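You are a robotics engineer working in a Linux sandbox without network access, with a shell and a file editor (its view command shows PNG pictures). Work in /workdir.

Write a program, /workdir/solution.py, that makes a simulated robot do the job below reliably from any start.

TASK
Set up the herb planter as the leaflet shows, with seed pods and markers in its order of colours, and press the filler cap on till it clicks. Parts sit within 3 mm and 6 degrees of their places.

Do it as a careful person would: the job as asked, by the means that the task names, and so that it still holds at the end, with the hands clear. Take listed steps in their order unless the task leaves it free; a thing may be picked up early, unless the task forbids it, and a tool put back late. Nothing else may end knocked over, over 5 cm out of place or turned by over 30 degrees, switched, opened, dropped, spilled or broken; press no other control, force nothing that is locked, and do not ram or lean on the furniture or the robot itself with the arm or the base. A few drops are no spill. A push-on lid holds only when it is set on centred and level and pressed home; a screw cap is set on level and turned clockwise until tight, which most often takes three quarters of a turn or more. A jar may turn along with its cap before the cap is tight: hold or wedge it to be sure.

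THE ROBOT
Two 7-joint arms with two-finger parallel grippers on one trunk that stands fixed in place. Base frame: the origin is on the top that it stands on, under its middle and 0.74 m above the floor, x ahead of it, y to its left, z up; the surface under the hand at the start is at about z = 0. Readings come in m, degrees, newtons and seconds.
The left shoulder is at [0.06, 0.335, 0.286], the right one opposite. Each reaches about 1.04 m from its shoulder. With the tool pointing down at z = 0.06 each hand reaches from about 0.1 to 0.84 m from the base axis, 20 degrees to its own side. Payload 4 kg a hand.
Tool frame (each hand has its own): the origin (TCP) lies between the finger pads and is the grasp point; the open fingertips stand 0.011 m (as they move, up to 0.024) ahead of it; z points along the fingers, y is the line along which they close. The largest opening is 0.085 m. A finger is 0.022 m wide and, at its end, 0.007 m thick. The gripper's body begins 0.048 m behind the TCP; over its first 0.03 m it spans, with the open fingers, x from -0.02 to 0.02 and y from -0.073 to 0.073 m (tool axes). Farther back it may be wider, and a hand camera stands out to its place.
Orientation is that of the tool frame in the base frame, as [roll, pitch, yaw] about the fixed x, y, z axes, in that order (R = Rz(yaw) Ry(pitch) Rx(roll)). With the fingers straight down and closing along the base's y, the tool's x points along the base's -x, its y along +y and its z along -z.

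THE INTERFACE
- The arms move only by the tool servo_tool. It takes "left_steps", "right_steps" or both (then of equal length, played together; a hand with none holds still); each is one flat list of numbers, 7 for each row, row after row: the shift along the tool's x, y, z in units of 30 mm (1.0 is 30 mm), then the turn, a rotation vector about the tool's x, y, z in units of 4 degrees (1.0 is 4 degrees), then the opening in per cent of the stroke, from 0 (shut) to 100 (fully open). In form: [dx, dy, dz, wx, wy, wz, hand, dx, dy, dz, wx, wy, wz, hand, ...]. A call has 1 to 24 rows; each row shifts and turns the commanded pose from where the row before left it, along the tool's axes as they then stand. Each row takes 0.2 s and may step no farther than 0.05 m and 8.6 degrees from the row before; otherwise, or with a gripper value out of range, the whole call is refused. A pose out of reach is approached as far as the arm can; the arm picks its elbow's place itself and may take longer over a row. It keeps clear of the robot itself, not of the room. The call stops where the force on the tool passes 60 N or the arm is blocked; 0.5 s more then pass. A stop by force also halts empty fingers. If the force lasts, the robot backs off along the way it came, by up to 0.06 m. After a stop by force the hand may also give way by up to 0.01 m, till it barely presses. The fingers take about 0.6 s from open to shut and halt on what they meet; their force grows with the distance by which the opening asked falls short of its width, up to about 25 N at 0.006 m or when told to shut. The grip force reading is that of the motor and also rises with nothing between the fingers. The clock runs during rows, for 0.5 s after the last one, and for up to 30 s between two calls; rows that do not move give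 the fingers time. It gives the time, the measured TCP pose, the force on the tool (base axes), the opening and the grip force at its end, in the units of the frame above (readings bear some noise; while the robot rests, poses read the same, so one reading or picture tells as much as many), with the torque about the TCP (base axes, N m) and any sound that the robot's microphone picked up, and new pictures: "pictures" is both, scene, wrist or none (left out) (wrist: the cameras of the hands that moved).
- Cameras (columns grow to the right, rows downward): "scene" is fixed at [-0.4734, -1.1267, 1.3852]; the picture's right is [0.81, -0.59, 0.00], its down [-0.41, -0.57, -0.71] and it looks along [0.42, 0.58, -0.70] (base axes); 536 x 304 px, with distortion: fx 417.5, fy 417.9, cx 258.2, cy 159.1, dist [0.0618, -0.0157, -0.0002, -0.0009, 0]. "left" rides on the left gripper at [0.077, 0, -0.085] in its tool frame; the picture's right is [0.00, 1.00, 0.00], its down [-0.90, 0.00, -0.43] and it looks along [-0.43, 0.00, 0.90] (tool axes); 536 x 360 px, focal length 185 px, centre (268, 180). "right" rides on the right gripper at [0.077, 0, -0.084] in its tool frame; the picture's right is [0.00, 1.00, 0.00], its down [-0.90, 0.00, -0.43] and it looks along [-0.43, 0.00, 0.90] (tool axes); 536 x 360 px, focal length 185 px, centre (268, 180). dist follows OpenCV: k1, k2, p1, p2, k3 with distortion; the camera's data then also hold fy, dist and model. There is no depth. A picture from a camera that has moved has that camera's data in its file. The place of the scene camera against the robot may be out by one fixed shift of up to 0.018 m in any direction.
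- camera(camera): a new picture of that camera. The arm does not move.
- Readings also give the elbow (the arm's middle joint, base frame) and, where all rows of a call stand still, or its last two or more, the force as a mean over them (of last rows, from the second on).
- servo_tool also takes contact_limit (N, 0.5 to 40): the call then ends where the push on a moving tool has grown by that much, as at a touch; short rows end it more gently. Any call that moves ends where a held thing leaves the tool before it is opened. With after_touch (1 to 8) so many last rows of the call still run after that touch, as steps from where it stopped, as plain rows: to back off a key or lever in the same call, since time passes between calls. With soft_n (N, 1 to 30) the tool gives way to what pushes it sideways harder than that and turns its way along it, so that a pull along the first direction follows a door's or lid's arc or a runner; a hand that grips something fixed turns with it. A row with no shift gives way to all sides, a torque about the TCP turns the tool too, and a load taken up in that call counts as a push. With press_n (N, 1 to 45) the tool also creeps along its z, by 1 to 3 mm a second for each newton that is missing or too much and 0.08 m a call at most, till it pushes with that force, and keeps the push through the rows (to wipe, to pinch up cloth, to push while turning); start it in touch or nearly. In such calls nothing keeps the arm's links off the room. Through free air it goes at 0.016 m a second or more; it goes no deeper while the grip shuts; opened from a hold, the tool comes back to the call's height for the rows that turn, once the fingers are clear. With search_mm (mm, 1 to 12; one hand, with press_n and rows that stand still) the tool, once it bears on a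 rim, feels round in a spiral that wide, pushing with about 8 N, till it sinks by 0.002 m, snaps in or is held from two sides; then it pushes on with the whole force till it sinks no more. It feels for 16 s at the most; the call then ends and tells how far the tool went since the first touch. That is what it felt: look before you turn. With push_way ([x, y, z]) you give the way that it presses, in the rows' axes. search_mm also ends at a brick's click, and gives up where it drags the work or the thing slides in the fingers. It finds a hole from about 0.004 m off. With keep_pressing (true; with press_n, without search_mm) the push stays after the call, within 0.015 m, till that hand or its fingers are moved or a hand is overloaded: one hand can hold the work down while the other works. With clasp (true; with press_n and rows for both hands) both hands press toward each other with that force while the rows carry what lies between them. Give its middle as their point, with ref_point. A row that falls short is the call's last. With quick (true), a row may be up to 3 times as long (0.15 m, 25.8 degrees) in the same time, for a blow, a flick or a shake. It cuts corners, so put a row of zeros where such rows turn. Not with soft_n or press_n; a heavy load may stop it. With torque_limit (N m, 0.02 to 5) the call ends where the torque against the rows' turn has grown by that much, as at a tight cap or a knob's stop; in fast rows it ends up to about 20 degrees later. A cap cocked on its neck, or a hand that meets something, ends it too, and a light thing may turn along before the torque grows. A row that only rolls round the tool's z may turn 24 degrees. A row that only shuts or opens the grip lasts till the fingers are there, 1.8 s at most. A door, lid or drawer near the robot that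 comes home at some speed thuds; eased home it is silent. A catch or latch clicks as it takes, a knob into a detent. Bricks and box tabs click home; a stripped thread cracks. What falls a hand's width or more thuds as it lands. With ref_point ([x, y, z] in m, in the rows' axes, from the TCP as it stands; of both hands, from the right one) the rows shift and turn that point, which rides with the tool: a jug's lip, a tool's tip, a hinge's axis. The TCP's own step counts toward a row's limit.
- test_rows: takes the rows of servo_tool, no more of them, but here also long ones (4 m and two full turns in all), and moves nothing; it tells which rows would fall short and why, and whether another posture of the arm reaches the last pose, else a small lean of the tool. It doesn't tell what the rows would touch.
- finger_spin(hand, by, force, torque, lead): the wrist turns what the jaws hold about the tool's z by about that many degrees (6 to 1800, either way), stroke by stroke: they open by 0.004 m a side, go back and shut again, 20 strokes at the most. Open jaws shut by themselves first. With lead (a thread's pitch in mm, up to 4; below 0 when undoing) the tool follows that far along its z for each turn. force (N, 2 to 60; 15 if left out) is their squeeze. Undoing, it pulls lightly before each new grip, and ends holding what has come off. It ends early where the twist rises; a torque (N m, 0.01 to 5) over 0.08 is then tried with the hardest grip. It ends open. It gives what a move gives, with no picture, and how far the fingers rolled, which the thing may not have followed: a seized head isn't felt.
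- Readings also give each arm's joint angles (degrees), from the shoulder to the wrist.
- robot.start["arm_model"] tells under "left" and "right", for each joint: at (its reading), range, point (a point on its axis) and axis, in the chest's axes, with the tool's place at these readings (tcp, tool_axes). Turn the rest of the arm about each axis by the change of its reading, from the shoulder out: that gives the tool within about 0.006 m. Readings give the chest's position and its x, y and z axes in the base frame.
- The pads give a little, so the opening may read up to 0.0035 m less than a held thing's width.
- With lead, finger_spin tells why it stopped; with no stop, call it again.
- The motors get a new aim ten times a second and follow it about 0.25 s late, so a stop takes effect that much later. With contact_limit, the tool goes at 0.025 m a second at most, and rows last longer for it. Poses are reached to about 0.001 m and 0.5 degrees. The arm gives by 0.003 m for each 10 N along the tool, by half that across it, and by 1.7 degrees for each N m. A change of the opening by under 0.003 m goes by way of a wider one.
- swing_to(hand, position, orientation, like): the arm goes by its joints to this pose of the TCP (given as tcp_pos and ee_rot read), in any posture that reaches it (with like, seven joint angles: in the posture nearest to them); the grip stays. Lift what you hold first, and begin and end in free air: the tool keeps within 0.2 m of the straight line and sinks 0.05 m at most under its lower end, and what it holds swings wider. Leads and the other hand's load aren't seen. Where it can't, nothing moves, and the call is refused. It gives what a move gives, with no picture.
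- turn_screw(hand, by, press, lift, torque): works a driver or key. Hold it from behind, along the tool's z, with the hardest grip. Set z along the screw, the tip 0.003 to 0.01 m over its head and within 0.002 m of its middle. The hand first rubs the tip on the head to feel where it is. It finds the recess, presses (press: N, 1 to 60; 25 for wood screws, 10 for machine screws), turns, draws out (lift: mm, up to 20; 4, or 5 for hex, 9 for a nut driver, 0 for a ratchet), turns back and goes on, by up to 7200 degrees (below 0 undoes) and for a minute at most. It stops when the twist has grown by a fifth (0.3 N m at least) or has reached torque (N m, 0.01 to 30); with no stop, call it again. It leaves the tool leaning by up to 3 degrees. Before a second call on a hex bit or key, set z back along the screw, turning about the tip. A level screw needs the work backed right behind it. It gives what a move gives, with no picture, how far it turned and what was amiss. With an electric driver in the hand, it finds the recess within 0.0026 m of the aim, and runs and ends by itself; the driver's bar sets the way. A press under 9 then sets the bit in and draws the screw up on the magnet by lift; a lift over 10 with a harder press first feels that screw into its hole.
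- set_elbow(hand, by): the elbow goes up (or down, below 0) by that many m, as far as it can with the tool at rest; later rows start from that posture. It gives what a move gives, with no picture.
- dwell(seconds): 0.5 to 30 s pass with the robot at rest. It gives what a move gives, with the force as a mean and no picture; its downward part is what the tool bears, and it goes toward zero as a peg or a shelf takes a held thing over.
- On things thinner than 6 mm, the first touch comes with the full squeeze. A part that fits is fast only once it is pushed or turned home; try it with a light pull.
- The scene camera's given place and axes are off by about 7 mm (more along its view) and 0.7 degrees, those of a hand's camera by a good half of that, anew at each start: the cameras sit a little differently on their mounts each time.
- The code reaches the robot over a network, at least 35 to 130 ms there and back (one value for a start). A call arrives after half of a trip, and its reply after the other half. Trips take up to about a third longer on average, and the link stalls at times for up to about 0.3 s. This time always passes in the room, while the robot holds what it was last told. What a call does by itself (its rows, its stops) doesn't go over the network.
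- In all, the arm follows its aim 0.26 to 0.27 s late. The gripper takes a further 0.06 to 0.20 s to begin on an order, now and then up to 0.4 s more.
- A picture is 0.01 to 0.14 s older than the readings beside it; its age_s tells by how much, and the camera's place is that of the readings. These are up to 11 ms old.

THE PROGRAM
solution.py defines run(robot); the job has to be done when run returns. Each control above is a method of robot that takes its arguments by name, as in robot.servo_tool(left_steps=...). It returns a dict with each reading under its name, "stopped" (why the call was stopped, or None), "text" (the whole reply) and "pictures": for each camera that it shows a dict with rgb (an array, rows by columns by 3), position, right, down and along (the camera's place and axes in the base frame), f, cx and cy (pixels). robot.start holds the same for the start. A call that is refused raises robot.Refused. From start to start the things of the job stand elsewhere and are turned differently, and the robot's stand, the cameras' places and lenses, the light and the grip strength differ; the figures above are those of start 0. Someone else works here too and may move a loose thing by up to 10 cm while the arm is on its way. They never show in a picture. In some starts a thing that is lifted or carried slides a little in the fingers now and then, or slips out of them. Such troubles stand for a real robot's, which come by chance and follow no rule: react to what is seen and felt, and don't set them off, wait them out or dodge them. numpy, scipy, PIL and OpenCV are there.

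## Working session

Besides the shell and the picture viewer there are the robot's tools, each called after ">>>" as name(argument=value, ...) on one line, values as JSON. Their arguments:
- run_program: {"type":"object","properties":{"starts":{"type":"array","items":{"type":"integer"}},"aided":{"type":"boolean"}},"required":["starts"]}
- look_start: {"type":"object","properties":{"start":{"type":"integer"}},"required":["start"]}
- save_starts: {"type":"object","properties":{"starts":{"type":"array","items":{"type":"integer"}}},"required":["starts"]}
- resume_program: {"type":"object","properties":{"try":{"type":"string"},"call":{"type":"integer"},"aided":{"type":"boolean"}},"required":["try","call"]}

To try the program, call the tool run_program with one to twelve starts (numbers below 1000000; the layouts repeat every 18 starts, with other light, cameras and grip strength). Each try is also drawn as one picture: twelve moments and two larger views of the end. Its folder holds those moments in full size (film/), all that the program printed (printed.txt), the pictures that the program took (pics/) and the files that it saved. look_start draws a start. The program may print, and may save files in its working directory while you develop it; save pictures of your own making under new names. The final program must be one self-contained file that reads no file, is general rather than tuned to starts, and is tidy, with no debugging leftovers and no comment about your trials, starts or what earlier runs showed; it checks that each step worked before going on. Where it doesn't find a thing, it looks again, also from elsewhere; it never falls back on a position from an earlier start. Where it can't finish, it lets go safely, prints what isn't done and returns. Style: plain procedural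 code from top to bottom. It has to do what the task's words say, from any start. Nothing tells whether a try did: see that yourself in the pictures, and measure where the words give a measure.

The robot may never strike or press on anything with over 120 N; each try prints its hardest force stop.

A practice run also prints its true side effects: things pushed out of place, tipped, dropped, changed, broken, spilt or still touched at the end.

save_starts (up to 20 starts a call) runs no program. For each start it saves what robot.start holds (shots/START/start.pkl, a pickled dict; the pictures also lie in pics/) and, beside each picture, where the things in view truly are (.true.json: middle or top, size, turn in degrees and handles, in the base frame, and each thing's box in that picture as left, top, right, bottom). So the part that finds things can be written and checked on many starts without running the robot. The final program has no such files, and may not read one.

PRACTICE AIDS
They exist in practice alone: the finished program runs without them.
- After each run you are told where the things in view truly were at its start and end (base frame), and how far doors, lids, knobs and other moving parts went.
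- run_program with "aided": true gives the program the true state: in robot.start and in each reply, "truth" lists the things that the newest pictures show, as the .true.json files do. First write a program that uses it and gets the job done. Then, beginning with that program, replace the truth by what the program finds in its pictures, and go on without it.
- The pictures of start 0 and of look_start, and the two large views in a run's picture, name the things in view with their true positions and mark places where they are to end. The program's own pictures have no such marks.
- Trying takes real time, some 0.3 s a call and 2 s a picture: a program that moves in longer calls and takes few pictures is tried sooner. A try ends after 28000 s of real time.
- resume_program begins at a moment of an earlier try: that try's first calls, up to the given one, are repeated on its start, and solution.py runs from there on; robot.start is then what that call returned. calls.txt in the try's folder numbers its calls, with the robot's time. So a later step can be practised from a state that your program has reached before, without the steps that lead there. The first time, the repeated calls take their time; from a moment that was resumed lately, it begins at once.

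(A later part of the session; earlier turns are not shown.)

```bash
cd /workdir && ls src && wc -l src/* && cat build.py && cat src/a_geometry.py src/dev.py src/b_parts.py
```

```text
a_geometry.py
b_parts.py
c_arm.py
d_vision.py
dev.py
e_finding.py
f_room.py
g_looking.py
h_planning.py
i_handling.py
k_job.py
m0.py
t_phys.py
t_survey.py
   83 src/a_geometry.py
  124 src/b_parts.py
  286 src/c_arm.py
  218 src/d_vision.py
   24 src/dev.py
  245 src/e_finding.py
  110 src/f_room.py
  216 src/g_looking.py
  188 src/h_planning.py
  182 src/i_handling.py
  113 src/k_job.py
   83 src/m0.py
   50 src/t_phys.py
   24 src/t_survey.py
 1946 total
import glob,sys
files=sorted(glob.glob('/workdir/src/[a-k]_*.py'));final=len(sys.argv)>1 and sys.argv[1]=='final'
if not final:files.insert(1,'/workdir/src/dev.py')
src=''.join(open(f).read().rstrip('\n')+'\n\n\n' for f in files).rstrip('\n')+'\n'
if final:src=''.join(l for l in src.splitlines(True) if not l.rstrip().endswith('# DEV'))
elif len(sys.argv)>1:src+='\n\n'+open(sys.argv[1]).read()
compile(src,'solution.py','exec');open('/workdir/solution.py','w').write(src);print(len(src.splitlines()),'lines')
"""Sets up the herb planter: deck, filler cap, float gauge, cups, seed pods, markers, domes."""
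import itertools

import cv2
import numpy as np
from scipy import ndimage
from scipy.optimize import least_squares, minimize
from scipy.spatial.transform import Rotation

UP = np.array([0.0, 0.0, 1.0])
HANDS = ('left', 'right')
OPEN = 0.085


# ---------------------------------------------------------------- geometry

def unit(v):
    return v / np.maximum(np.linalg.norm(v, axis=-1, keepdims=True), 1e-9)


def dot(a, b):
    return (a * b).sum(-1)


def angle(a, b):
    return np.degrees(np.arccos(np.clip(dot(unit(a), unit(b)), -1, 1)))


def swept(a, b, axis):
    """The angle from a to b about an axis, with its sign."""
    return np.degrees(np.arctan2(dot(np.cross(a, b), axis), dot(np.asarray(a), b)))


def turn(axis, degrees):
    """Rotation matrix (or a stack of them) about an axis."""
    vector = np.asarray(degrees, float)[..., None] * np.asarray(axis, float)
    return Rotation.from_rotvec(vector.reshape(-1, 3), degrees=True).as_matrix().reshape(vector.shape + (3,))


def pointing_down(yaw, lean=0.0):
    """Tool axes with the fingers down; a lean swings them away from the camera's side."""
    return turn(UP, yaw) @ np.diag([-1.0, 1.0, -1.0]) @ turn([0, 1, 0], -np.asarray(lean))


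def piece(z0, z1, r0=0.0, r1=None, half=(0, 0), at=(0, 0), tone=None):
    """A convex piece, given in mm: a rectangle widened by radius r0 at height z0 and by r1 at z1."""
    r1 = r0 if r1 is None else r1
    a = (np.arange(32) + 0.5) * np.pi / 16
    out = np.c_[np.cos(a), np.sin(a)]
    rings = [np.c_[at + np.sign(out) * half + r * out * 1.003, np.full(32, z)] for z, r in ((z0, r0), (z1, r1))]
    return dict(rings=np.array(rings) / 1000, centre=np.r_[at, (z0 + z1) / 2] / 1000,
                half=np.r_[half, (z1 - z0) / 2] / 1000, radius=max(r0, r1) / 1000, tone=tone)


def rod(a, b, radius):
    """A solid (centre, axes, half sizes, radius) round the line from a to b."""
    z = unit(b - a)
    x = unit(np.cross(z, [0.6, 0.8, 0.0]))
    return (a + b) / 2, np.c_[x, np.cross(z, x), z], np.array([0, 0, np.linalg.norm(b - a) / 2]), radius


def half_space(point, inward):
    """A solid that fills all behind a plane."""
    return rod(np.asarray(point, float), point - 2.0 * np.asarray(inward), 3.0)


def distance(solids, points, far=0.1):
    """Distance from each point to the nearest solid, below zero inside; at most `far`."""
    flat = points.reshape(-1, 3).astype(np.float32)
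    best = np.full(len(flat), far, np.float32)
    low, high = flat.min(0, initial=9) - far, flat.max(0, initial=-9) + far
    for centre, axes, half, radius in solids:
        if (np.maximum(low - centre, centre - high) > abs(axes) @ (half + [radius, radius, 0])).any():
            continue
        q = np.abs(flat @ np.float32(axes) - np.float32(centre @ axes)) - np.float32(half)
        near = np.flatnonzero((q[:, 0] < radius + far) & (q[:, 1] < radius + far) & (q[:, 2] < far))
        x, y, z = q[near].T
        side = np.hypot(np.maximum(x, 0), np.maximum(y, 0)) + np.minimum(np.maximum(x, y), 0) - radius
        away = np.hypot(np.maximum(side, 0), np.maximum(z, 0)) + np.minimum(np.maximum(side, z), 0)
        best[near] = np.minimum(best[near], away)
    return best.reshape(points.shape[:-1])


import pickle, time  # DEV
TRUTH={}  # DEV
def log(*a):  # DEV
    print(*[np.round(x,4) if isinstance(x,(np.ndarray,float,np.floating)) else x for x in a])  # DEV
def trace(w,h,poses,options):  # DEV
    r=w['read'];p1,R1=pose(w,h);p,R=poses[-1];w['calls']=w.get('calls',0)+1  # DEV
    print('   .',h[0],r['t'],'n',len(poses),'p',np.round(p1,3),'err',np.round((p1-p)*1000,1),np.round(np.degrees(Rotation.from_matrix(R.T@R1).magnitude()),1),'elb %.0f'%(1000*np.linalg.norm(posture(w,h,p1,R1)['elbow']-r[h+'_elbow'])),'q7',r[h+'_joint angles'][6],'F',r[h+'_force'],'w',r[h+'_gripper_width'],{k:v for k,v in options.items() if k!='pictures'} or '',(r['stopped'] or '')[:110],{k:v for k,v in r.items() if not k.startswith(('left','right','chest','stopped')) and k not in('text','t','pictures','truth')} or '')  # DEV
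def dump(w,h,reply):  # DEV
    w['n']=w.get('n',0)+1;w['truth']=reply.get('truth') or []  # DEV
    for t in w['truth']:TRUTH[t['name'],tuple(t['centre'])]=t  # DEV
    print('   pic',w['n'])  # DEV
    st={k:w.get(k) for k in('mount','things','room','table','sheet','leaflet','park','held','order','failed','gap')}  # DEV
    pickle.dump({'hand':h,'rgb':reply['pictures'][h]['rgb'],'pic':{k:v for k,v in reply['pictures'][h].items() if k!='rgb'},'r':{k:v for k,v in reply.items() if k not in('pictures','text')},'state':st},open('v%03d.pkl'%w['n'],'wb'))  # DEV
def audit(w,things=None):  # DEV
    out=[]  # DEV
    for t in things or w['things']:  # DEV
        key=dict(deck='deck',cup='pod cup',dome='dome',cap='filler',gauge='float gauge',pod='seed pod',marker='marker',tank='xx')[t['kind']];herb=dict(green='basil',purple='chive',yellow='dill',red='thyme').get(t['colour'],'')  # DEV
        c=[x for x in(w.get('truth',[]) if things else TRUTH.values()) if key in x['name'] and herb in x['name']]  # DEV
        if c:x=min(c,key=lambda x:np.linalg.norm(x['centre']-middle(t)));out.append('%s %s tilt %.0f/%.0f'%(name(t),np.round((middle(t)-x['centre'])*1000,1),tilt(t),x['tilt']))  # DEV
    if out or not things:print('  AUDIT','; '.join(out),'' if things else missing(w))  # DEV
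def finish(w):  # DEV
    print('END t',w['read']['t'],'calls',w.get('calls'),'pics',w.get('n'));print(' '*2500)  # DEV


# ---------------------------------------------------------------- the parts

COLOURS = ('green', 'purple', 'yellow', 'red')
TINTS = ((-0.4, 0.8, -0.4), (0.1, -0.75, 0.65), (0.5, 0.3, -0.8), (0.8, -0.4, -0.4))
# The leaflet's steps in their order: the kind of part and how many of it.
STEPS = dict(deck=1, cap=1, gauge=1, cup=4, pod=4, marker=4, dome=4)
COLUMNS = (-108, -42, 42, 108)
DECK_TOP, LEDGE = 4.4, 60.4

# Each part is a few convex pieces round its z axis, from its foot up; 'own' is a pod's or marker's colour.
SHAPES = {
    'tank': [piece(0, 66.1, 3.6, 5.3, half=(140, 54.5), tone='tank')],
    'deck': [piece(DECK_TOP - 0.1, DECK_TOP, half=(140, 55), tone='white'), piece(DECK_TOP, 33, half=(4, 20))]
    + [piece(DECK_TOP, 16, half=(10, 5), at=(x, -39)) for x in COLUMNS],
    'cap': [piece(5.4, 18.6, 13.5, tone='blue'), piece(18.6, 20.5, 13.5, 12.1, tone='blue'),
            piece(0, 5.4, 8.9, tone='blue')],
    'gauge': [piece(53, 77.5, 6.6, tone='orange'), piece(77.5, 80.5, 6.6, 5, tone='orange'),
              piece(50, 53, 11, tone='white'), piece(0, 50, 6.8, 7, tone='white')],
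    'cup': [piece(0, 46.3, 14, 20.2, tone='black'), piece(46.3, 49.4, 24, tone='black'),
            piece(49.4, 59.4, 19.3, tone='black')],
    'pod': [piece(44.5, 68, 17.7, tone='own'), piece(0, 44.5, 11.8, 17.6, tone='brown')],
    'marker': [piece(18.6, 42.2, half=(15.7, 1.9), tone='own'), piece(12, 18.6, half=(6, 1.9), tone='own'),
               piece(0, 12, half=(6, 1.9))],
    'dome': [piece(0, 6.3, 24, tone='white'), piece(6.3, 35.5, 24, 22.8, tone='clear'),
             piece(35.5, 39, 22.8, 17, tone='clear')],
}
ROUND = ('cap', 'gauge', 'cup', 'pod', 'dome')
# Round holes through the first piece: x, y and radius.
HOLES = {'deck': [(x, 4, 21.2) for x in COLUMNS] + [(-75, 40, 7.55), (75, 38, 10.5)], 'dome': [(0, 0, 21.5)]}
# The tilts at which a part can lie when it has fallen over.
LYING = dict(cap=(90, 49), gauge=(85.5,), cup=(78,), pod=(83,), marker=(90,), dome=(90,))
# The tone by which a part without a colour of its own is found, and the share of its outline that a good fit has.
MARKS = dict(cap='blue', gauge='orange', cup='black', dome='ring')
GOOD_MATCH = dict(deck=0.55, cap=0.68, gauge=0.5, cup=0.68, pod=0.65, marker=0.5, dome=0.45)
# Heights that loose parts stand on: the table and the boards on it.
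FLOORS = (0.0, 0.008)
# Nothing on the table is this high; the hands and what they hold travel above it.
CRUISE = 0.115
# In mm: the width that the fingers hold, and how far above the foot they have to stay.
GRIPS = dict(deck=(8, 11), cap=(27.5, 8.7), gauge=(13.5, 58), cup=(40, 50.6), pod=(35, 58.5), marker=(4, 29), dome=(47.5, 21))
# The same for a hold lower down, good enough to move a part out of an awkward place.
WAISTS = dict(cup=(36, 10), pod=(31, 8), gauge=(13.8, 15))
# In mm: where the foot ends in the deck's frame (x is None where the column gives it).
SEATS = dict(deck=(0, 0, LEDGE), cap=(75, 38, -1.6), gauge=(-75, 40, -45.6), cup=(None, 4, -41.9),
             pod=(None, 4, -39), marker=(None, -39.5, 4.6), dome=(None, 4, 7.5))
# In mm: how deep a part goes into its seat, and how far short it may stop without being caught on the rim.
DEPTHS = dict(deck=(6, 3.5), cap=(8, 10), gauge=(50, 12), cup=(46, 11), pod=(57, 12), marker=(14, 7), dome=(22, 6.5))


def new_thing(kind, p, R, colour=None):
    return dict(kind=kind, colour=colour, p=np.array(p, float), R=np.array(R, float))


def name(thing):
    return f"{thing['colour']} {thing['kind']}" if thing['colour'] else thing['kind']


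def tone_of(thing, part):
    return thing['colour'] if part['tone'] == 'own' else part['tone']


def corners(kind):
    return np.concatenate([part['rings'].reshape(-1, 3) for part in SHAPES[kind]])


def to_world(thing, points):
    return thing['p'] + np.asarray(points) @ thing['R'].T


def middle(thing):
    return to_world(thing, UP * corners(thing['kind'])[:, 2].max() / 2)


def lowest(thing):
    return to_world(thing, corners(thing['kind']))[:, 2].min()


def highest(thing):
    return to_world(thing, corners(thing['kind']))[:, 2].max()


def crown(thing):
    return np.r_[middle(thing)[:2], highest(thing)]


def tilt(thing):
    return float(angle(thing['R'][:, 2], UP))


def solids_of(thing):
    return [(to_world(thing, part['centre']), thing['R'], part['half'], part['radius'])
            for part in SHAPES[thing['kind']]]


def solids_of_all(things):
    return [solid for thing in things for solid in solids_of(thing)]


def alike(w, kind, colour):
    """The known parts that have the same tone as one of this kind and colour."""
    return [thing for thing in w['things'] if (thing['colour'] == colour if colour else thing['kind'] == kind)]


def known(w, kind):
    return next((thing for thing in w['things'] if thing['kind'] == kind), None)


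def forget(w, thing):
    w['things'] = [each for each in w['things'] if each is not thing]


def points_in_hand(kind, hold):
    """Points on a part in the tool frame, for a hold: the part's foot and axes in that frame."""
    points = corners(kind)[::3]
    if kind == 'deck':
        points = np.array(list(itertools.product(np.linspace(-0.14, 0.14, 13), np.linspace(-0.055, 0.055, 5), [0])))
    return hold[0] + points @ hold[1].T


def load_points(w, hand):
    held = w['held'].get(hand)
    return points_in_hand(held['kind'], held['hold']) if held else None
```

```bash
cd /workdir && cat src/c_arm.py src/d_vision.py
```

```text
# ---------------------------------------------------------------- the arms

# The robot keeps its arms about this much farther apart than their size needs.
ARM_MARGIN = 0.025
# Ways round things in a swing: at which shares of it the hand is shifted, and how far inward, aside and upward.
DETOURS = sorted(itertools.product(((0.5,), (0.02, 0.98)), (0, 0.08, -0.08, 0.2), (0, 0.1, -0.1), (0, 0.05, 0.12, 0.2)),
                 key=lambda way: abs(way[1]) + abs(way[2]) + way[3] + 0.1 * len(way[0]))
TRUNK = [rod(np.zeros(3), np.array([0, 0, 0.11]), 0.055),
         (np.array([-0.02, 0, 0.09]), np.eye(3), np.array([0.06, 0.02, 0.025]), 0.02),
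         rod(np.array([0, 0, 0.1]), np.array([-0.2, 0, 0.6]), 0.025)]


def begin(robot):
    """The program's state: latest readings, arm models and all that is known about the table."""
    w = dict(robot=robot, read=robot.start, arm={}, gap={}, mount={}, views=[], things=[], room=[], held={},
             park={}, failed=[], heard='')
    for hand in HANDS:
        model, chest = robot.start['arm_model'][hand], robot.start['chest position']
        points, tcp = np.add(model['point'], chest), np.add(model['tcp'], chest)
        w['arm'][hand] = dict(
            joints=np.array(model['at']), limits=np.array(model['range'])[:, 1], points=points, tcp=tcp,
            axes=unit(np.array(model['axis'])), tool=np.array(model['tool_axes']).T,
            shoulder=np.r_[points[0, :2], points[1, 2]],
            upper=np.linalg.norm(points[3] - points[1]), fore=np.linalg.norm(points[5] - points[3]),
            wrist=np.linalg.norm(tcp - points[5]))
        w['gap'][hand] = OPEN
        w['mount'][hand] = np.zeros(6)
    return w


def other(hand):
    return HANDS[hand == 'left']


def pose(w, hand):
    axes = Rotation.from_euler('xyz', w['read'][hand + '_ee_rot'], degrees=True).as_matrix()
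    return np.array(w['read'][hand + '_tcp_pos'], float), axes


def width(w, hand):
    return w['read'][hand + '_gripper_width']


def fingertip(gap):
    """How far the fingertips stand ahead of the TCP at this opening."""
    return 0.011 + 0.05715 * (np.sqrt(1 - ((gap / 2 - 0.0057) / 0.05715) ** 2) - np.cos(0.7))


def finger_sections(gap):
    """Cross-sections of one finger and its links: z, inner y, outer y, half width in x."""
    g, z = gap / 2, fingertip(gap)
    return np.array([[z, g, g + 0.007, 0.011], [z - 0.007, g, g + 0.0135, 0.011], [z - 0.037, g, g + 0.0135, 0.011],
                     [z - 0.043, g, g + 0.031, 0.014], [-0.072, 0.008, 0.057 + 0.4 * g, 0.02],
                     [-0.1, 0.0, 0.057 + 0.4 * g, 0.02]])


def hand_points(gap):
    """Points on the gripper and its camera in the tool frame, and the room to leave round each."""
    sections = finger_sections(gap)
    points = []
    for behind in (0, 3.5, 7, 13, 20, 28, 37, 43, 52, 64, 78, 94, 110):
        z = sections[0, 0] - behind / 1000
        inner, outer, half = (np.interp(-z, -sections[:, 0], sections[:, k]) for k in (1, 2, 3))
        for side in (-1, 1):
            points += [[x * half, side * y, z] for x in (-1, 0, 1) for y in (inner, outer)]
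    points += itertools.product((-0.015, 0.015), (-0.015, 0, 0.015), (-0.052,))
    points += itertools.product((0.05, 0.07, 0.09), (-0.022, 0, 0.022), (-0.08,))
    points += itertools.product((0.1,), (-0.022, 0, 0.022), (-0.105, -0.125))
    points = np.array(points)
    return points, np.interp(-points[:, 2], [0.0, 0.08], [0.0, 0.008])


def posture(w, hand, p, R):
    """Elbow, wrist and joint figures of the arm for tool poses (p, R), with the elbow upright."""
    arm, z = w['arm'][hand], R[..., 2]
    wrist = p - arm['wrist'] * z
    span = np.linalg.norm(wrist - arm['shoulder'], axis=-1, keepdims=True)
    along = (wrist - arm['shoulder']) / span
    left = unit(np.cross(UP, along))
    ahead = (arm['upper'] ** 2 - arm['fore'] ** 2 + span ** 2) / (2 * span)
    upper = ahead * along + np.sqrt(np.maximum(arm['upper'] ** 2 - ahead ** 2, 0)) * np.cross(along, left)
    fore = unit(wrist - arm['shoulder'] - upper)
    back = np.where(abs(swept(left, np.cross(fore, z), fore)) > 130, -1, 1)
    out = unit(fore - z * dot(fore, z)[..., None]) * back[..., None]
    return dict(wrist=wrist, elbow=arm['shoulder'] + upper, span=span[..., 0],
                bearing=swept([1, 0, 0], along * [1, 1, 0], UP), rise=swept(UP, upper, left), fold=angle(upper, fore),
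                twist=swept(left, np.cross(out, z), fore), bend=back * angle(fore, z),
                roll=swept(-out, R[..., 0], -z) % 360, back=back)


def ease(w, hand, p, R):
    """How far poses lie within the joints' ranges, roughly in degrees; below zero they are out of reach."""
    g = posture(w, hand, p, R)
    return np.min([(g['span'] - 0.256) * 300, (0.718 - g['span']) * 300, abs(g['bend']) - 14, 108 - abs(g['bend']),
                   (g['roll'] - 10) * 0.6, 346 - g['roll'], 80 + 40 * g['back'] - abs(g['twist'])], axis=0)


def arm_solids(w, hand, p, R, elbow=None, margin=0.0):
    g = posture(w, hand, p, R)
    elbow = g['elbow'] if elbow is None else np.array(elbow)
    return [column(w, hand, 0.6 * margin), rod(w['arm'][hand]['shoulder'] - 2 * margin * UP, elbow, 0.055 + 1.6 * margin),
            rod(elbow, g['wrist'], 0.055 + margin), rod(g['wrist'] - 0.05 * R[:, 2], p - 0.1 * R[:, 2], 0.05 + margin),
            (p + R @ [0.04, 0, -0.05], R, np.array([0.06, 0.07, 0.075]), 0.005)]


def column(w, hand, margin=0.0):
    shoulder = w['arm'][hand]['shoulder']
    return rod(shoulder * [1, 1, 0], shoulder + 0.05 * UP, 0.058 + margin)


def obstacles(w, hand, but=None, parked=False):
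    """All that this hand has to keep clear of, with the other arm where it is, or parked."""
    far = other(hand)
    arm = (arm_solids(w, far, *w['park'][far], margin=ARM_MARGIN) if parked and w['park'] else
           arm_solids(w, far, *pose(w, far), w['read'][far + '_elbow'], ARM_MARGIN))
    things = [solid for thing in w['things'] if thing is not but and thing is not w['held'].get(hand)
              for solid in solids_of(thing)]
    return w['room'] + TRUNK + arm + things


def clearance(w, hand, p, R, gap, solids, load=None, elbow=None):
    """Free room, up to 0.025 m, round the hand, its load (points in the tool frame) and the arm at poses (p, R)."""
    (points, margins), own = hand_points(gap), solids + [column(w, hand)]
    tips = margins < 0.002
    groups = [(points[tips], margins[tips]), (points[~tips], margins[~tips]),
              (np.outer(np.linspace(-0.115, -0.31, 8), UP), 0.052)] + ([] if load is None else [(load, 0)])
    rooms = [(distance(own, p[:, None] + points @ R.transpose(0, 2, 1), 0.025 + np.max(margins)) - margins).min(1)
             for points, margins in groups]
    g, t = posture(w, hand, p, R), np.linspace(0, 1, 7)[1:, None, None]
    elbow = g['elbow'] if elbow is None else elbow
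    links = np.concatenate([elbow * t + end * (1 - t) for end in (w['arm'][hand]['shoulder'], g['wrist'])])
    return np.min(rooms + [distance(solids, links).min(0) - 0.07], axis=0)


def forward(arm, joints):
    """Tool positions, tool axes and elbows for rows of joint angles."""
    frames = np.tile(np.eye(4), (len(joints), 1, 1))
    for i, (point, axis) in enumerate(zip(arm['points'], arm['axes'])):
        if i == 3:
            elbow = frames[:, :3] @ np.r_[point, 1]
        step = np.tile(np.eye(4), (len(joints), 1, 1))
        step[:, :3, :3] = turn(axis, joints[:, i] - arm['joints'][i])
        step[:, :3, 3] = point - step[:, :3, :3] @ point
        frames = frames @ step
    return frames[:, :3] @ np.r_[arm['tcp'], 1], frames[:, :3, :3] @ arm['tool'], elbow


def joints_for(w, hand, p, R):
    """Rows of joint angles for tool poses, with the elbow upright."""
    aim, side = p, 1 if hand == 'right' else -1
    for _ in range(4):
        g = posture(w, hand, aim, R)
        joints = np.c_[side * g['bearing'], g['rise'], np.zeros(len(p)), g['fold'], -side * g['twist'], g['bend'],
                       side * (g['roll'] - 180)]
        aim = aim + p - forward(w['arm'][hand], joints)[0]
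    return joints


# ---------------------------------------------------------------- moving

def rows_for(start, poses, gap):
    (p, R), rows = start, []
    for p1, R1 in poses:
        spin = Rotation.from_matrix(R.T @ R1).as_rotvec(degrees=True)
        rows += [*(R.T @ (p1 - p) / 0.03), *(spin / 4), 100 * min(gap / OPEN, 1)]
        p, R = p1, R1
    return [float(x) for x in rows]


def play(w, hand, poses, **options):
    """One servo call through these poses, counted from the measured pose; returns its reply."""
    rows = rows_for(pose(w, hand), poses, w['gap'][hand])
    w['read'] = w['robot'].servo_tool(**{hand + '_steps': rows}, **options)
    w['heard'] += w['read'].get('heard') or ''
    trace(w, hand, poses, options)  # DEV
    return w['read']


def reachable(w, hand, poses):
    """Asks the robot whether it would get through these poses."""
    rows = rows_for(pose(w, hand), poses, w['gap'][hand])
    text = w['robot'].test_rows(**{hand + '_steps': rows})['text']
    log('   test', text[:200])  # DEV
    return 'hand would fall short' not in text


def rest(w, hand, rows=1, **options):
    return play(w, hand, [pose(w, hand)] * rows, **options)


def grip(w, hand, gap):
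    w['gap'][hand] = gap
    rest(w, hand)


def is_at(w, hand, p, R):
    p1, R1 = pose(w, hand)
    return np.linalg.norm(p1 - p) < 0.012 and Rotation.from_matrix(R.T @ R1).magnitude() < np.radians(4)


def line(start, p, R, step=0.035, degrees=7):
    spin = Rotation.from_matrix(start[1].T @ R).as_rotvec(degrees=True)
    count = int(max(np.linalg.norm(p - start[0]) / step, np.linalg.norm(spin) / degrees)) + 1
    return [(start[0] + (p - start[0]) * t, start[1] @ turn(spin, t)) for t in np.linspace(0, 1, count + 1)[1:]]


def follow(w, hand, poses, chunk=16, **options):
    """Plays the poses in as many calls as it takes; tells whether the last one was reached."""
    poses = [each for a, b in zip(poses[:1] + poses, poses) for each in line(a, *b, 0.049, 8.4)]
    for first in range(0, len(poses), chunk):
        part = poses[first:first + chunk]
        rows = (line(pose(w, hand), *part[0], 0.049, 8.4) + part[1:])[:24]
        if play(w, hand, rows, **options)['stopped'] or not is_at(w, hand, *rows[-1]):
            return False
    return is_at(w, hand, *poses[-1])


def go(w, hand, p, R=None, step=0.035, **options):
    """A straight move."""
    start = pose(w, hand)
    return follow(w, hand, line(start, p, start[1] if R is None else R, step), 22, **options)


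def settle(w, hand, p, R, within=0.0004, axes=2):
    """Works off the error that is left after a move: sideways, or along all three axes."""
    for _ in range(5):
        now = pose(w, hand)[0]
        if np.linalg.norm((now - p)[:axes]) < within or not go(w, hand, np.r_[p[:axes], now[axes:]], R):
            return


def between(stops, degrees):
    """Rows of joint angles on the straight lines through these stops, no more than `degrees` apart."""
    return np.concatenate([np.linspace(a, b, int((abs(b - a) / degrees).max()) + 2)[1:] for a, b in zip(stops, stops[1:])])


def routes(w, hand, p, R):
    """Yields ways to a pose that touch nothing, short and roomy ones first; each is the joint angles to pass through."""
    arm, load, gap = w['arm'][hand], load_points(w, hand), max(w['gap'][hand], width(w, hand))
    solids = obstacles(w, hand) + [half_space(UP * CRUISE, UP)]

    def room_on(path):
        places, axes, elbows = forward(arm, path)
        return clearance(w, hand, places, axes, gap, solids, load, elbows).min()
    start, goal = np.array(w['read'][hand + '_joint angles']), joints_for(w, hand, p[None], R[None])[0]
    wanted, tight = min(0.012, room_on(np.array([start, goal])) - 0.001), []
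    for shares, inward, aside, upward in DETOURS:
        places, axes, _ = forward(arm, start + np.outer(shares, goal - start))
        out = unit((places - arm['shoulder']) * [1, 1, 0])
        vias = joints_for(w, hand, places - inward * out + aside * np.cross(UP, out) + upward * UP, axes)
        stops = np.array([start, *(vias if inward or aside or upward else []), goal])
        if (abs(stops[1:-1]) < arm['limits'] - 4).all():
            room, legs = room_on(between(stops, [3] * 6 + [7])), between(stops, [60] * 6 + [360])
            if room >= wanted:
                yield legs
            elif room > min(0.002, wanted - 0.002):
                tight.append((room, legs))
    yield from (legs for _, legs in sorted(tight, key=lambda way: -way[0]))


def swing(w, hand, joints):
    """Turns the joints evenly to these angles; tells whether they got there."""
    (p,), (R,), _ = forward(w['arm'][hand], joints[None])
    try:
        w['read'] = w['robot'].swing_to(hand=hand, position=p.tolist(), like=joints.tolist(),
                                        orientation=Rotation.from_matrix(R).as_euler('xyz', degrees=True).tolist())
    except w['robot'].Refused as refusal:
        log('swing refused', hand, p, joints, str(refusal)[:300])  # DEV
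        w['read'] = dict(w['read'], stopped=None)
        return False
    trace(w, hand, [(p, R)], dict(swing=np.round(w['read'][hand + '_joint angles'] - joints).astype(int).tolist()))  # DEV
    return not w['read']['stopped'] and is_at(w, hand, p, R)


def travel(w, hand, p, R):
    """Moves through free air to a pose; tells whether the hand got there."""
    for passed_over in (0, 2, 8):
        legs = next(itertools.islice(routes(w, hand, p, R), passed_over, None), None)
        if legs is None:
            log('no route', hand, p)  # DEV
            return False
        if all(swing(w, hand, joints) for joints in legs):
            return True
        if w['read']['stopped']:
            return False
    return False
# ---------------------------------------------------------------- seeing

PITCH = np.radians(25.5)
CAMERA_AT = np.array([0.077, 0.0, -0.085])
CAMERA_AXES = np.array([[0, 1, 0], [-np.cos(PITCH), 0, -np.sin(PITCH)], [-np.sin(PITCH), 0, np.cos(PITCH)]]).T
# The way in which red, green and blue change from the surroundings into each tone.
CONTRAST = dict(green=(-0.6, 1, -0.5), purple=(0.3, -1.1, 0.8), yellow=(0.1, 0.7, -1.1), red=(1, -1.2, 0),
                blue=(-1, 0, 0.9), orange=(1, -0.6, -0.7), black=(-0.35, -0.35, -0.2), brown=(-0.3, -0.4, -0.2),
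                white=(0, 0.3, 0.7), clear=(-1.5, 1, 0.5), tank=(-2.5, 2.3, 0.2))


def camera(w, view):
    """Place and axes of the camera that took a view: the tool's pose and the calibrated mount."""
    (p, R), mount = view['tool'], w['mount'][view['hand']]
    return p + R @ (CAMERA_AT + CAMERA_AXES @ mount[:3]), R @ CAMERA_AXES @ turn(np.degrees(mount[3:]), 1.0)


def project(view, cam, points):
    local = (points - cam[0]) @ cam[1]
    return local[..., :2] / np.maximum(local[..., 2:], 0.002) * view['focal'] + view['centre']


def sample(image, pixels):
    pixels = np.float32(pixels)
    return np.float32(cv2.remap(image, pixels[..., 0], pixels[..., 1], cv2.INTER_LINEAR))


def finger_mask(w, view):
    """1 where the picture is not hidden by the gripper."""
    (p, R), cam = view['tool'], camera(w, view)
    sections = finger_sections(view['gap'])
    lumps = [[(x * half, side * y, z) for z, inner, outer, half in sections[k:k + 2] for x in (-1, 1) for y in (inner, outer)]
             for k in range(len(sections) - 1) for side in (-1, 1)]
    lumps.append(list(itertools.product((-0.015, 0.015), (-0.03, 0.03), (-0.05, -0.1))))
    hidden = np.zeros(view['rgb'].shape[:2], np.uint8)
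    for lump in lumps:
        pixels = np.clip(project(view, cam, p + np.array(lump) @ R.T), -9000, 9000)
        cv2.fillConvexPoly(hidden, cv2.convexHull(np.int32(pixels)), 1)
    hidden[[0, -1]] = hidden[:, [0, -1]] = 1
    size = 3 if w['mount'][view['hand']].any() else 21
    return 1 - cv2.dilate(hidden, np.ones((size, size), np.uint8))


def white_balance(rgb):
    """Takes out the colour cast, from the commonest near-grey colour: that of table and walls."""
    pixels = rgb[::4, ::4].reshape(-1, 3)
    pixels = np.log(pixels[(pixels.min(1) > 45) & (pixels.max(1) < 245)])
    casts, cast = pixels - pixels.mean(1, keepdims=True), np.array([0.04, 0.0, -0.04])
    for radius in (0.25, 0.16, 0.12):
        near = np.linalg.norm(casts - cast, axis=1) < radius
        if near.sum() > 200:
            cast = np.median(casts[near], axis=0)
    return np.uint8(np.minimum(rgb * np.float32(np.exp(-cast)) + 0.5, 255))


def make_view(w, hand, reply):
    picture = reply['pictures'][hand]
    rgb = white_balance(cv2.GaussianBlur(np.float32(picture['rgb']), (0, 0), 0.6))
    view = dict(hand=hand, tool=pose(w, hand), gap=width(w, hand), time=reply['t'], rgb=rgb, focal=picture['f'],
                centre=np.array([picture['cx'], picture['cy']]) - 0.5, blocks=obstacles_to_sight(w, hand))
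    view['free'] = finger_mask(w, view)
    return view


def obstacles_to_sight(w, hand):
    far = other(hand)
    return TRUNK + [column(w, hand)] + arm_solids(w, far, *pose(w, far), w['read'][far + '_elbow'])


def look(w, hand):
    """Takes a picture with the hand at rest; those of an empty hand are kept."""
    reply = rest(w, hand, pictures='wrist')
    dump(w, hand, reply)  # DEV
    view = make_view(w, hand, reply)
    if hand not in w['held']:
        w['views'].append(view)
    return view


def in_sight(w, view, points, but=()):
    """Which points the view shows, given the gripper, the robot and the known things in between."""
    cam = camera(w, view)
    seen = sample(view['free'], project(view, cam, points)[None])[0] > 0.99
    if seen.any():
        solids = view['blocks'] + w.get('leaflet', []) + [
            solid for thing in w['things'] if thing['kind'] != 'dome' and not any(thing is t for t in but)
            and thing.get('since', 0) <= view['time'] for solid in solids_of(thing)]
        ray = cam[0] - points[seen]
        length = np.linalg.norm(ray, axis=1)[:, None]
        reach = np.minimum(np.geomspace(0.003, 0.5, 32), length)
        seen[seen] = distance(solids, points[seen, None] + reach[..., None] * unit(ray)[:, None], 0.001).min(1) > -0.0005
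    return seen


def stands_out(w, cam, points, thing, but):
    """Which points on a thing's outline have no other part of the same tone right behind them."""
    twins = [twin for twin in alike(w, thing['kind'], thing['colour']) if not any(twin is t for t in but)
             and twin['kind'] != 'dome' and np.linalg.norm(twin['p'] - thing['p']) < 0.15]
    behind = points[:, None] + np.arange(0.005, 0.12, 0.005)[:, None] * unit(points - cam[0])[:, None]
    return distance(solids_of_all(twins), behind, 0.004).min(1) > 0.002


def outline(thing, view, cam):
    """Points on the edges that a thing shows to a camera, their outward normals in the picture, and their tones."""
    eye = (cam[0] - thing['p']) @ thing['R']
    parts = [part for part in SHAPES[thing['kind']] if part['tone'] or thing['kind'] == 'deck']
    hulls = []
    for part in parts:
        points = part['rings'].reshape(-1, 3)
        pixels = project(view, cam, to_world(thing, points))
        order = cv2.convexHull(np.float32(pixels), returnPoints=False).ravel()
        order = np.r_[order, order[0]]
        sides = np.diff(pixels[order], axis=0)
        hulls.append((points[order], pixels[order[:-1]], unit(sides[:, ::-1] * [1, -1]), np.linalg.norm(sides, axis=1)))
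    edges = []
    for part, (points, _, normals, lengths) in zip(parts, hulls):
        run = np.r_[0, np.cumsum(lengths)]
        count = int(np.clip(run[-1] / 2.5, 8, 130))
        at = (np.arange(count) + 0.5) / count * run[-1]
        edges.append((part, np.transpose([np.interp(at, run, points[:, k]) for k in range(3)]),
                      normals[np.searchsorted(run, at) - 1]))
    for x, y, radius in np.array(HOLES.get(thing['kind'], [])) / 1000:
        out = turn(UP, np.linspace(0, 360, int(radius * 1500) + 6, endpoint=False))[:, :, 0]
        points = [x, y, 0] + radius * out
        points[:, 2] = parts[0]['rings'][np.int32(dot(out, eye - points) * eye[2] > 0), 0, 2]
        ends = project(view, cam, to_world(thing, [points, points + 1e-4 * np.cross(UP, out)]))
        edges.append((parts[0], points, unit((ends[1] - ends[0])[:, ::-1] * [1, -1]) * np.sign(eye[2])))
    found = []
    for part, points, normals in edges:
        if part['tone'] is None:
            continue
        pixels = project(view, cam, to_world(thing, points))
        keep = np.ones(len(points), bool)
        for rival, (_, corner, normal, _) in zip(parts, hulls):
            nearer = np.linalg.norm(rival['centre'] - eye) < np.linalg.norm(part['centre'] - eye)
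            if rival is not part and (rival['tone'] in (part['tone'], None) or part['tone'] == 'clear'
                                      or nearer and rival['tone'] != 'clear'):
                keep &= ((pixels + normals) @ normal.T - dot(corner, normal)).max(1) > 0
        found.append((points[keep], normals[keep], np.tile(CONTRAST[tone_of(thing, part)], (keep.sum(), 1))))
    return [np.concatenate(each) for each in zip(*found)]


def shown_outline(w, thing, view, but):
    """The share of a thing's outline that can be made out in a view; None if that is next to nothing."""
    cam = camera(w, view)
    if ((middle(thing) - cam[0]) @ cam[1])[2] < 0.03:
        return None
    model = outline(thing, view, cam)
    points = to_world(thing, model[0])
    seen = in_sight(w, view, points, but) & stands_out(w, cam, points, thing, but)
    return [each[seen] for each in model] if seen.sum() > 4 else None


def find_edges(view, pixels, normals, contrast, reach):
    """Searches along each normal for the edge of the tone: its offset in pixels and its strength (0 to 1)."""
    steps = np.arange(-reach - 1.5, reach + 1.51, 0.5)
    along = normals[:, ::-1] * [0.8, -0.8]
    profile = sum(sample(view['rgb'], (pixels + k * along)[:, None] + steps[:, None] * normals[:, None])
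                  for k in (-1, 1)) / 2
    change = profile[:, :-4] - profile[:, 4:]
    level = (profile[:, :-4] + profile[:, 4:]).mean(-1) / 2 + 30
    slope = np.maximum(dot(change, contrast[:, None]), 0)
    strength = slope / (slope + 0.1 * level)
    steps, rows = steps[2:-2], np.arange(len(pixels))
    peak = (slope[:, 1:-1] >= slope[:, :-2]) & (slope[:, 1:-1] >= slope[:, 2:])
    best = 1 + np.argmax(peak * strength[:, 1:-1] * np.exp(-0.5 * (steps[1:-1] / reach) ** 2), axis=1)
    a, b, c = (slope[rows, best + k] for k in (-1, 0, 1))
    offset = steps[best] + 0.5 * np.clip(0.5 * (a - c) / np.minimum(a - 2 * b + c, -1e-6), -0.5, 0.5)
    return offset, strength[rows, best] * peak[rows, best - 1]


def fit(w, things, views, reaches=(4, 3, 2, 1.5), give=(10, 10, 10, 10, 10, 10), mounts=False, but=(),
        axes=np.eye(3)):
    """Moves things (and the camera mounts) till their outlines lie on the edges in the views.

    `give` is how far a thing is expected to shift (mm) and turn (degrees) along and about `axes`.
    Sets each thing's 'match', the share of its outline that was found, and 'seen', the number of points tried.
    """
    count = 6 * len(things) + 12
    prior = np.r_[np.tile(np.multiply(give, [1e-3] * 3 + [np.pi / 180] * 3), len(things)),
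                  np.tile([0.004] * 3 + [0.008] * 3, 2) * (1 if mounts else 1e-5)] ** -2.0
    moved = np.r_[np.zeros(count - 12), np.concatenate([w['mount'][hand] for hand in HANDS]) * mounts]
    models = {}
    for round_, reach in enumerate(reaches):
        normal, pull = np.diag(prior), -prior * moved
        for i, thing in enumerate(things):
            hits, centre = [], middle(thing)
            for j, view in enumerate(views):
                cam = camera(w, view)
                if round_ % 2 == 0:
                    models[i, j] = shown_outline(w, thing, view, [thing, *but])
                if models[i, j] is None:
                    continue
                points, normals, contrast = models[i, j]
                points = to_world(thing, points)
                pixels = project(view, cam, points)
                offset, strength = find_edges(view, pixels, normals, contrast, reach)
                hits.append(np.minimum(strength / 0.5, 1) * np.exp(-0.5 * (offset / 0.8) ** 2))
                depth = ((points - cam[0]) @ cam[1][:, 2])[:, None]
                slope = np.c_[normals * view['focal'], -dot(normals, pixels - view['centre'])] @ cam[1].T / depth
                rows, k = np.zeros((len(points), count)), count - 12 + 6 * HANDS.index(view['hand'])
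                rows[:, 6 * i:6 * i + 6] = np.c_[slope @ axes, np.cross(points - centre, slope) @ axes]
                rows[:, k:k + 6] = -np.c_[slope @ cam[1], np.cross(points - cam[0], slope) @ cam[1]]
                weight = strength ** 2 / (1 + (offset / (0.3 * reach)) ** 2) / 0.5
                normal += rows.T @ (rows * weight[:, None])
                pull += rows.T @ (offset * weight)
            hits = np.concatenate(hits + [[]])
            thing['match'], thing['seen'] = hits.sum() / (len(hits) + 5), len(hits)
        step = np.linalg.solve(normal, pull)
        moved += step
        for thing, change in zip(things, step.reshape(-1, 6)):
            centre, spin, axis = middle(thing), axes @ change[3:], thing['R'][:, 2]
            spin = turn(np.degrees(spin - axis * (spin @ axis) * (thing['kind'] in ROUND)), 1.0)
            thing['p'], thing['R'] = centre + axes @ change[:3] + spin @ (thing['p'] - centre), spin @ thing['R']
        if mounts:
            w['mount'].update(zip(HANDS, moved[-12:].reshape(2, 6).copy()))
```

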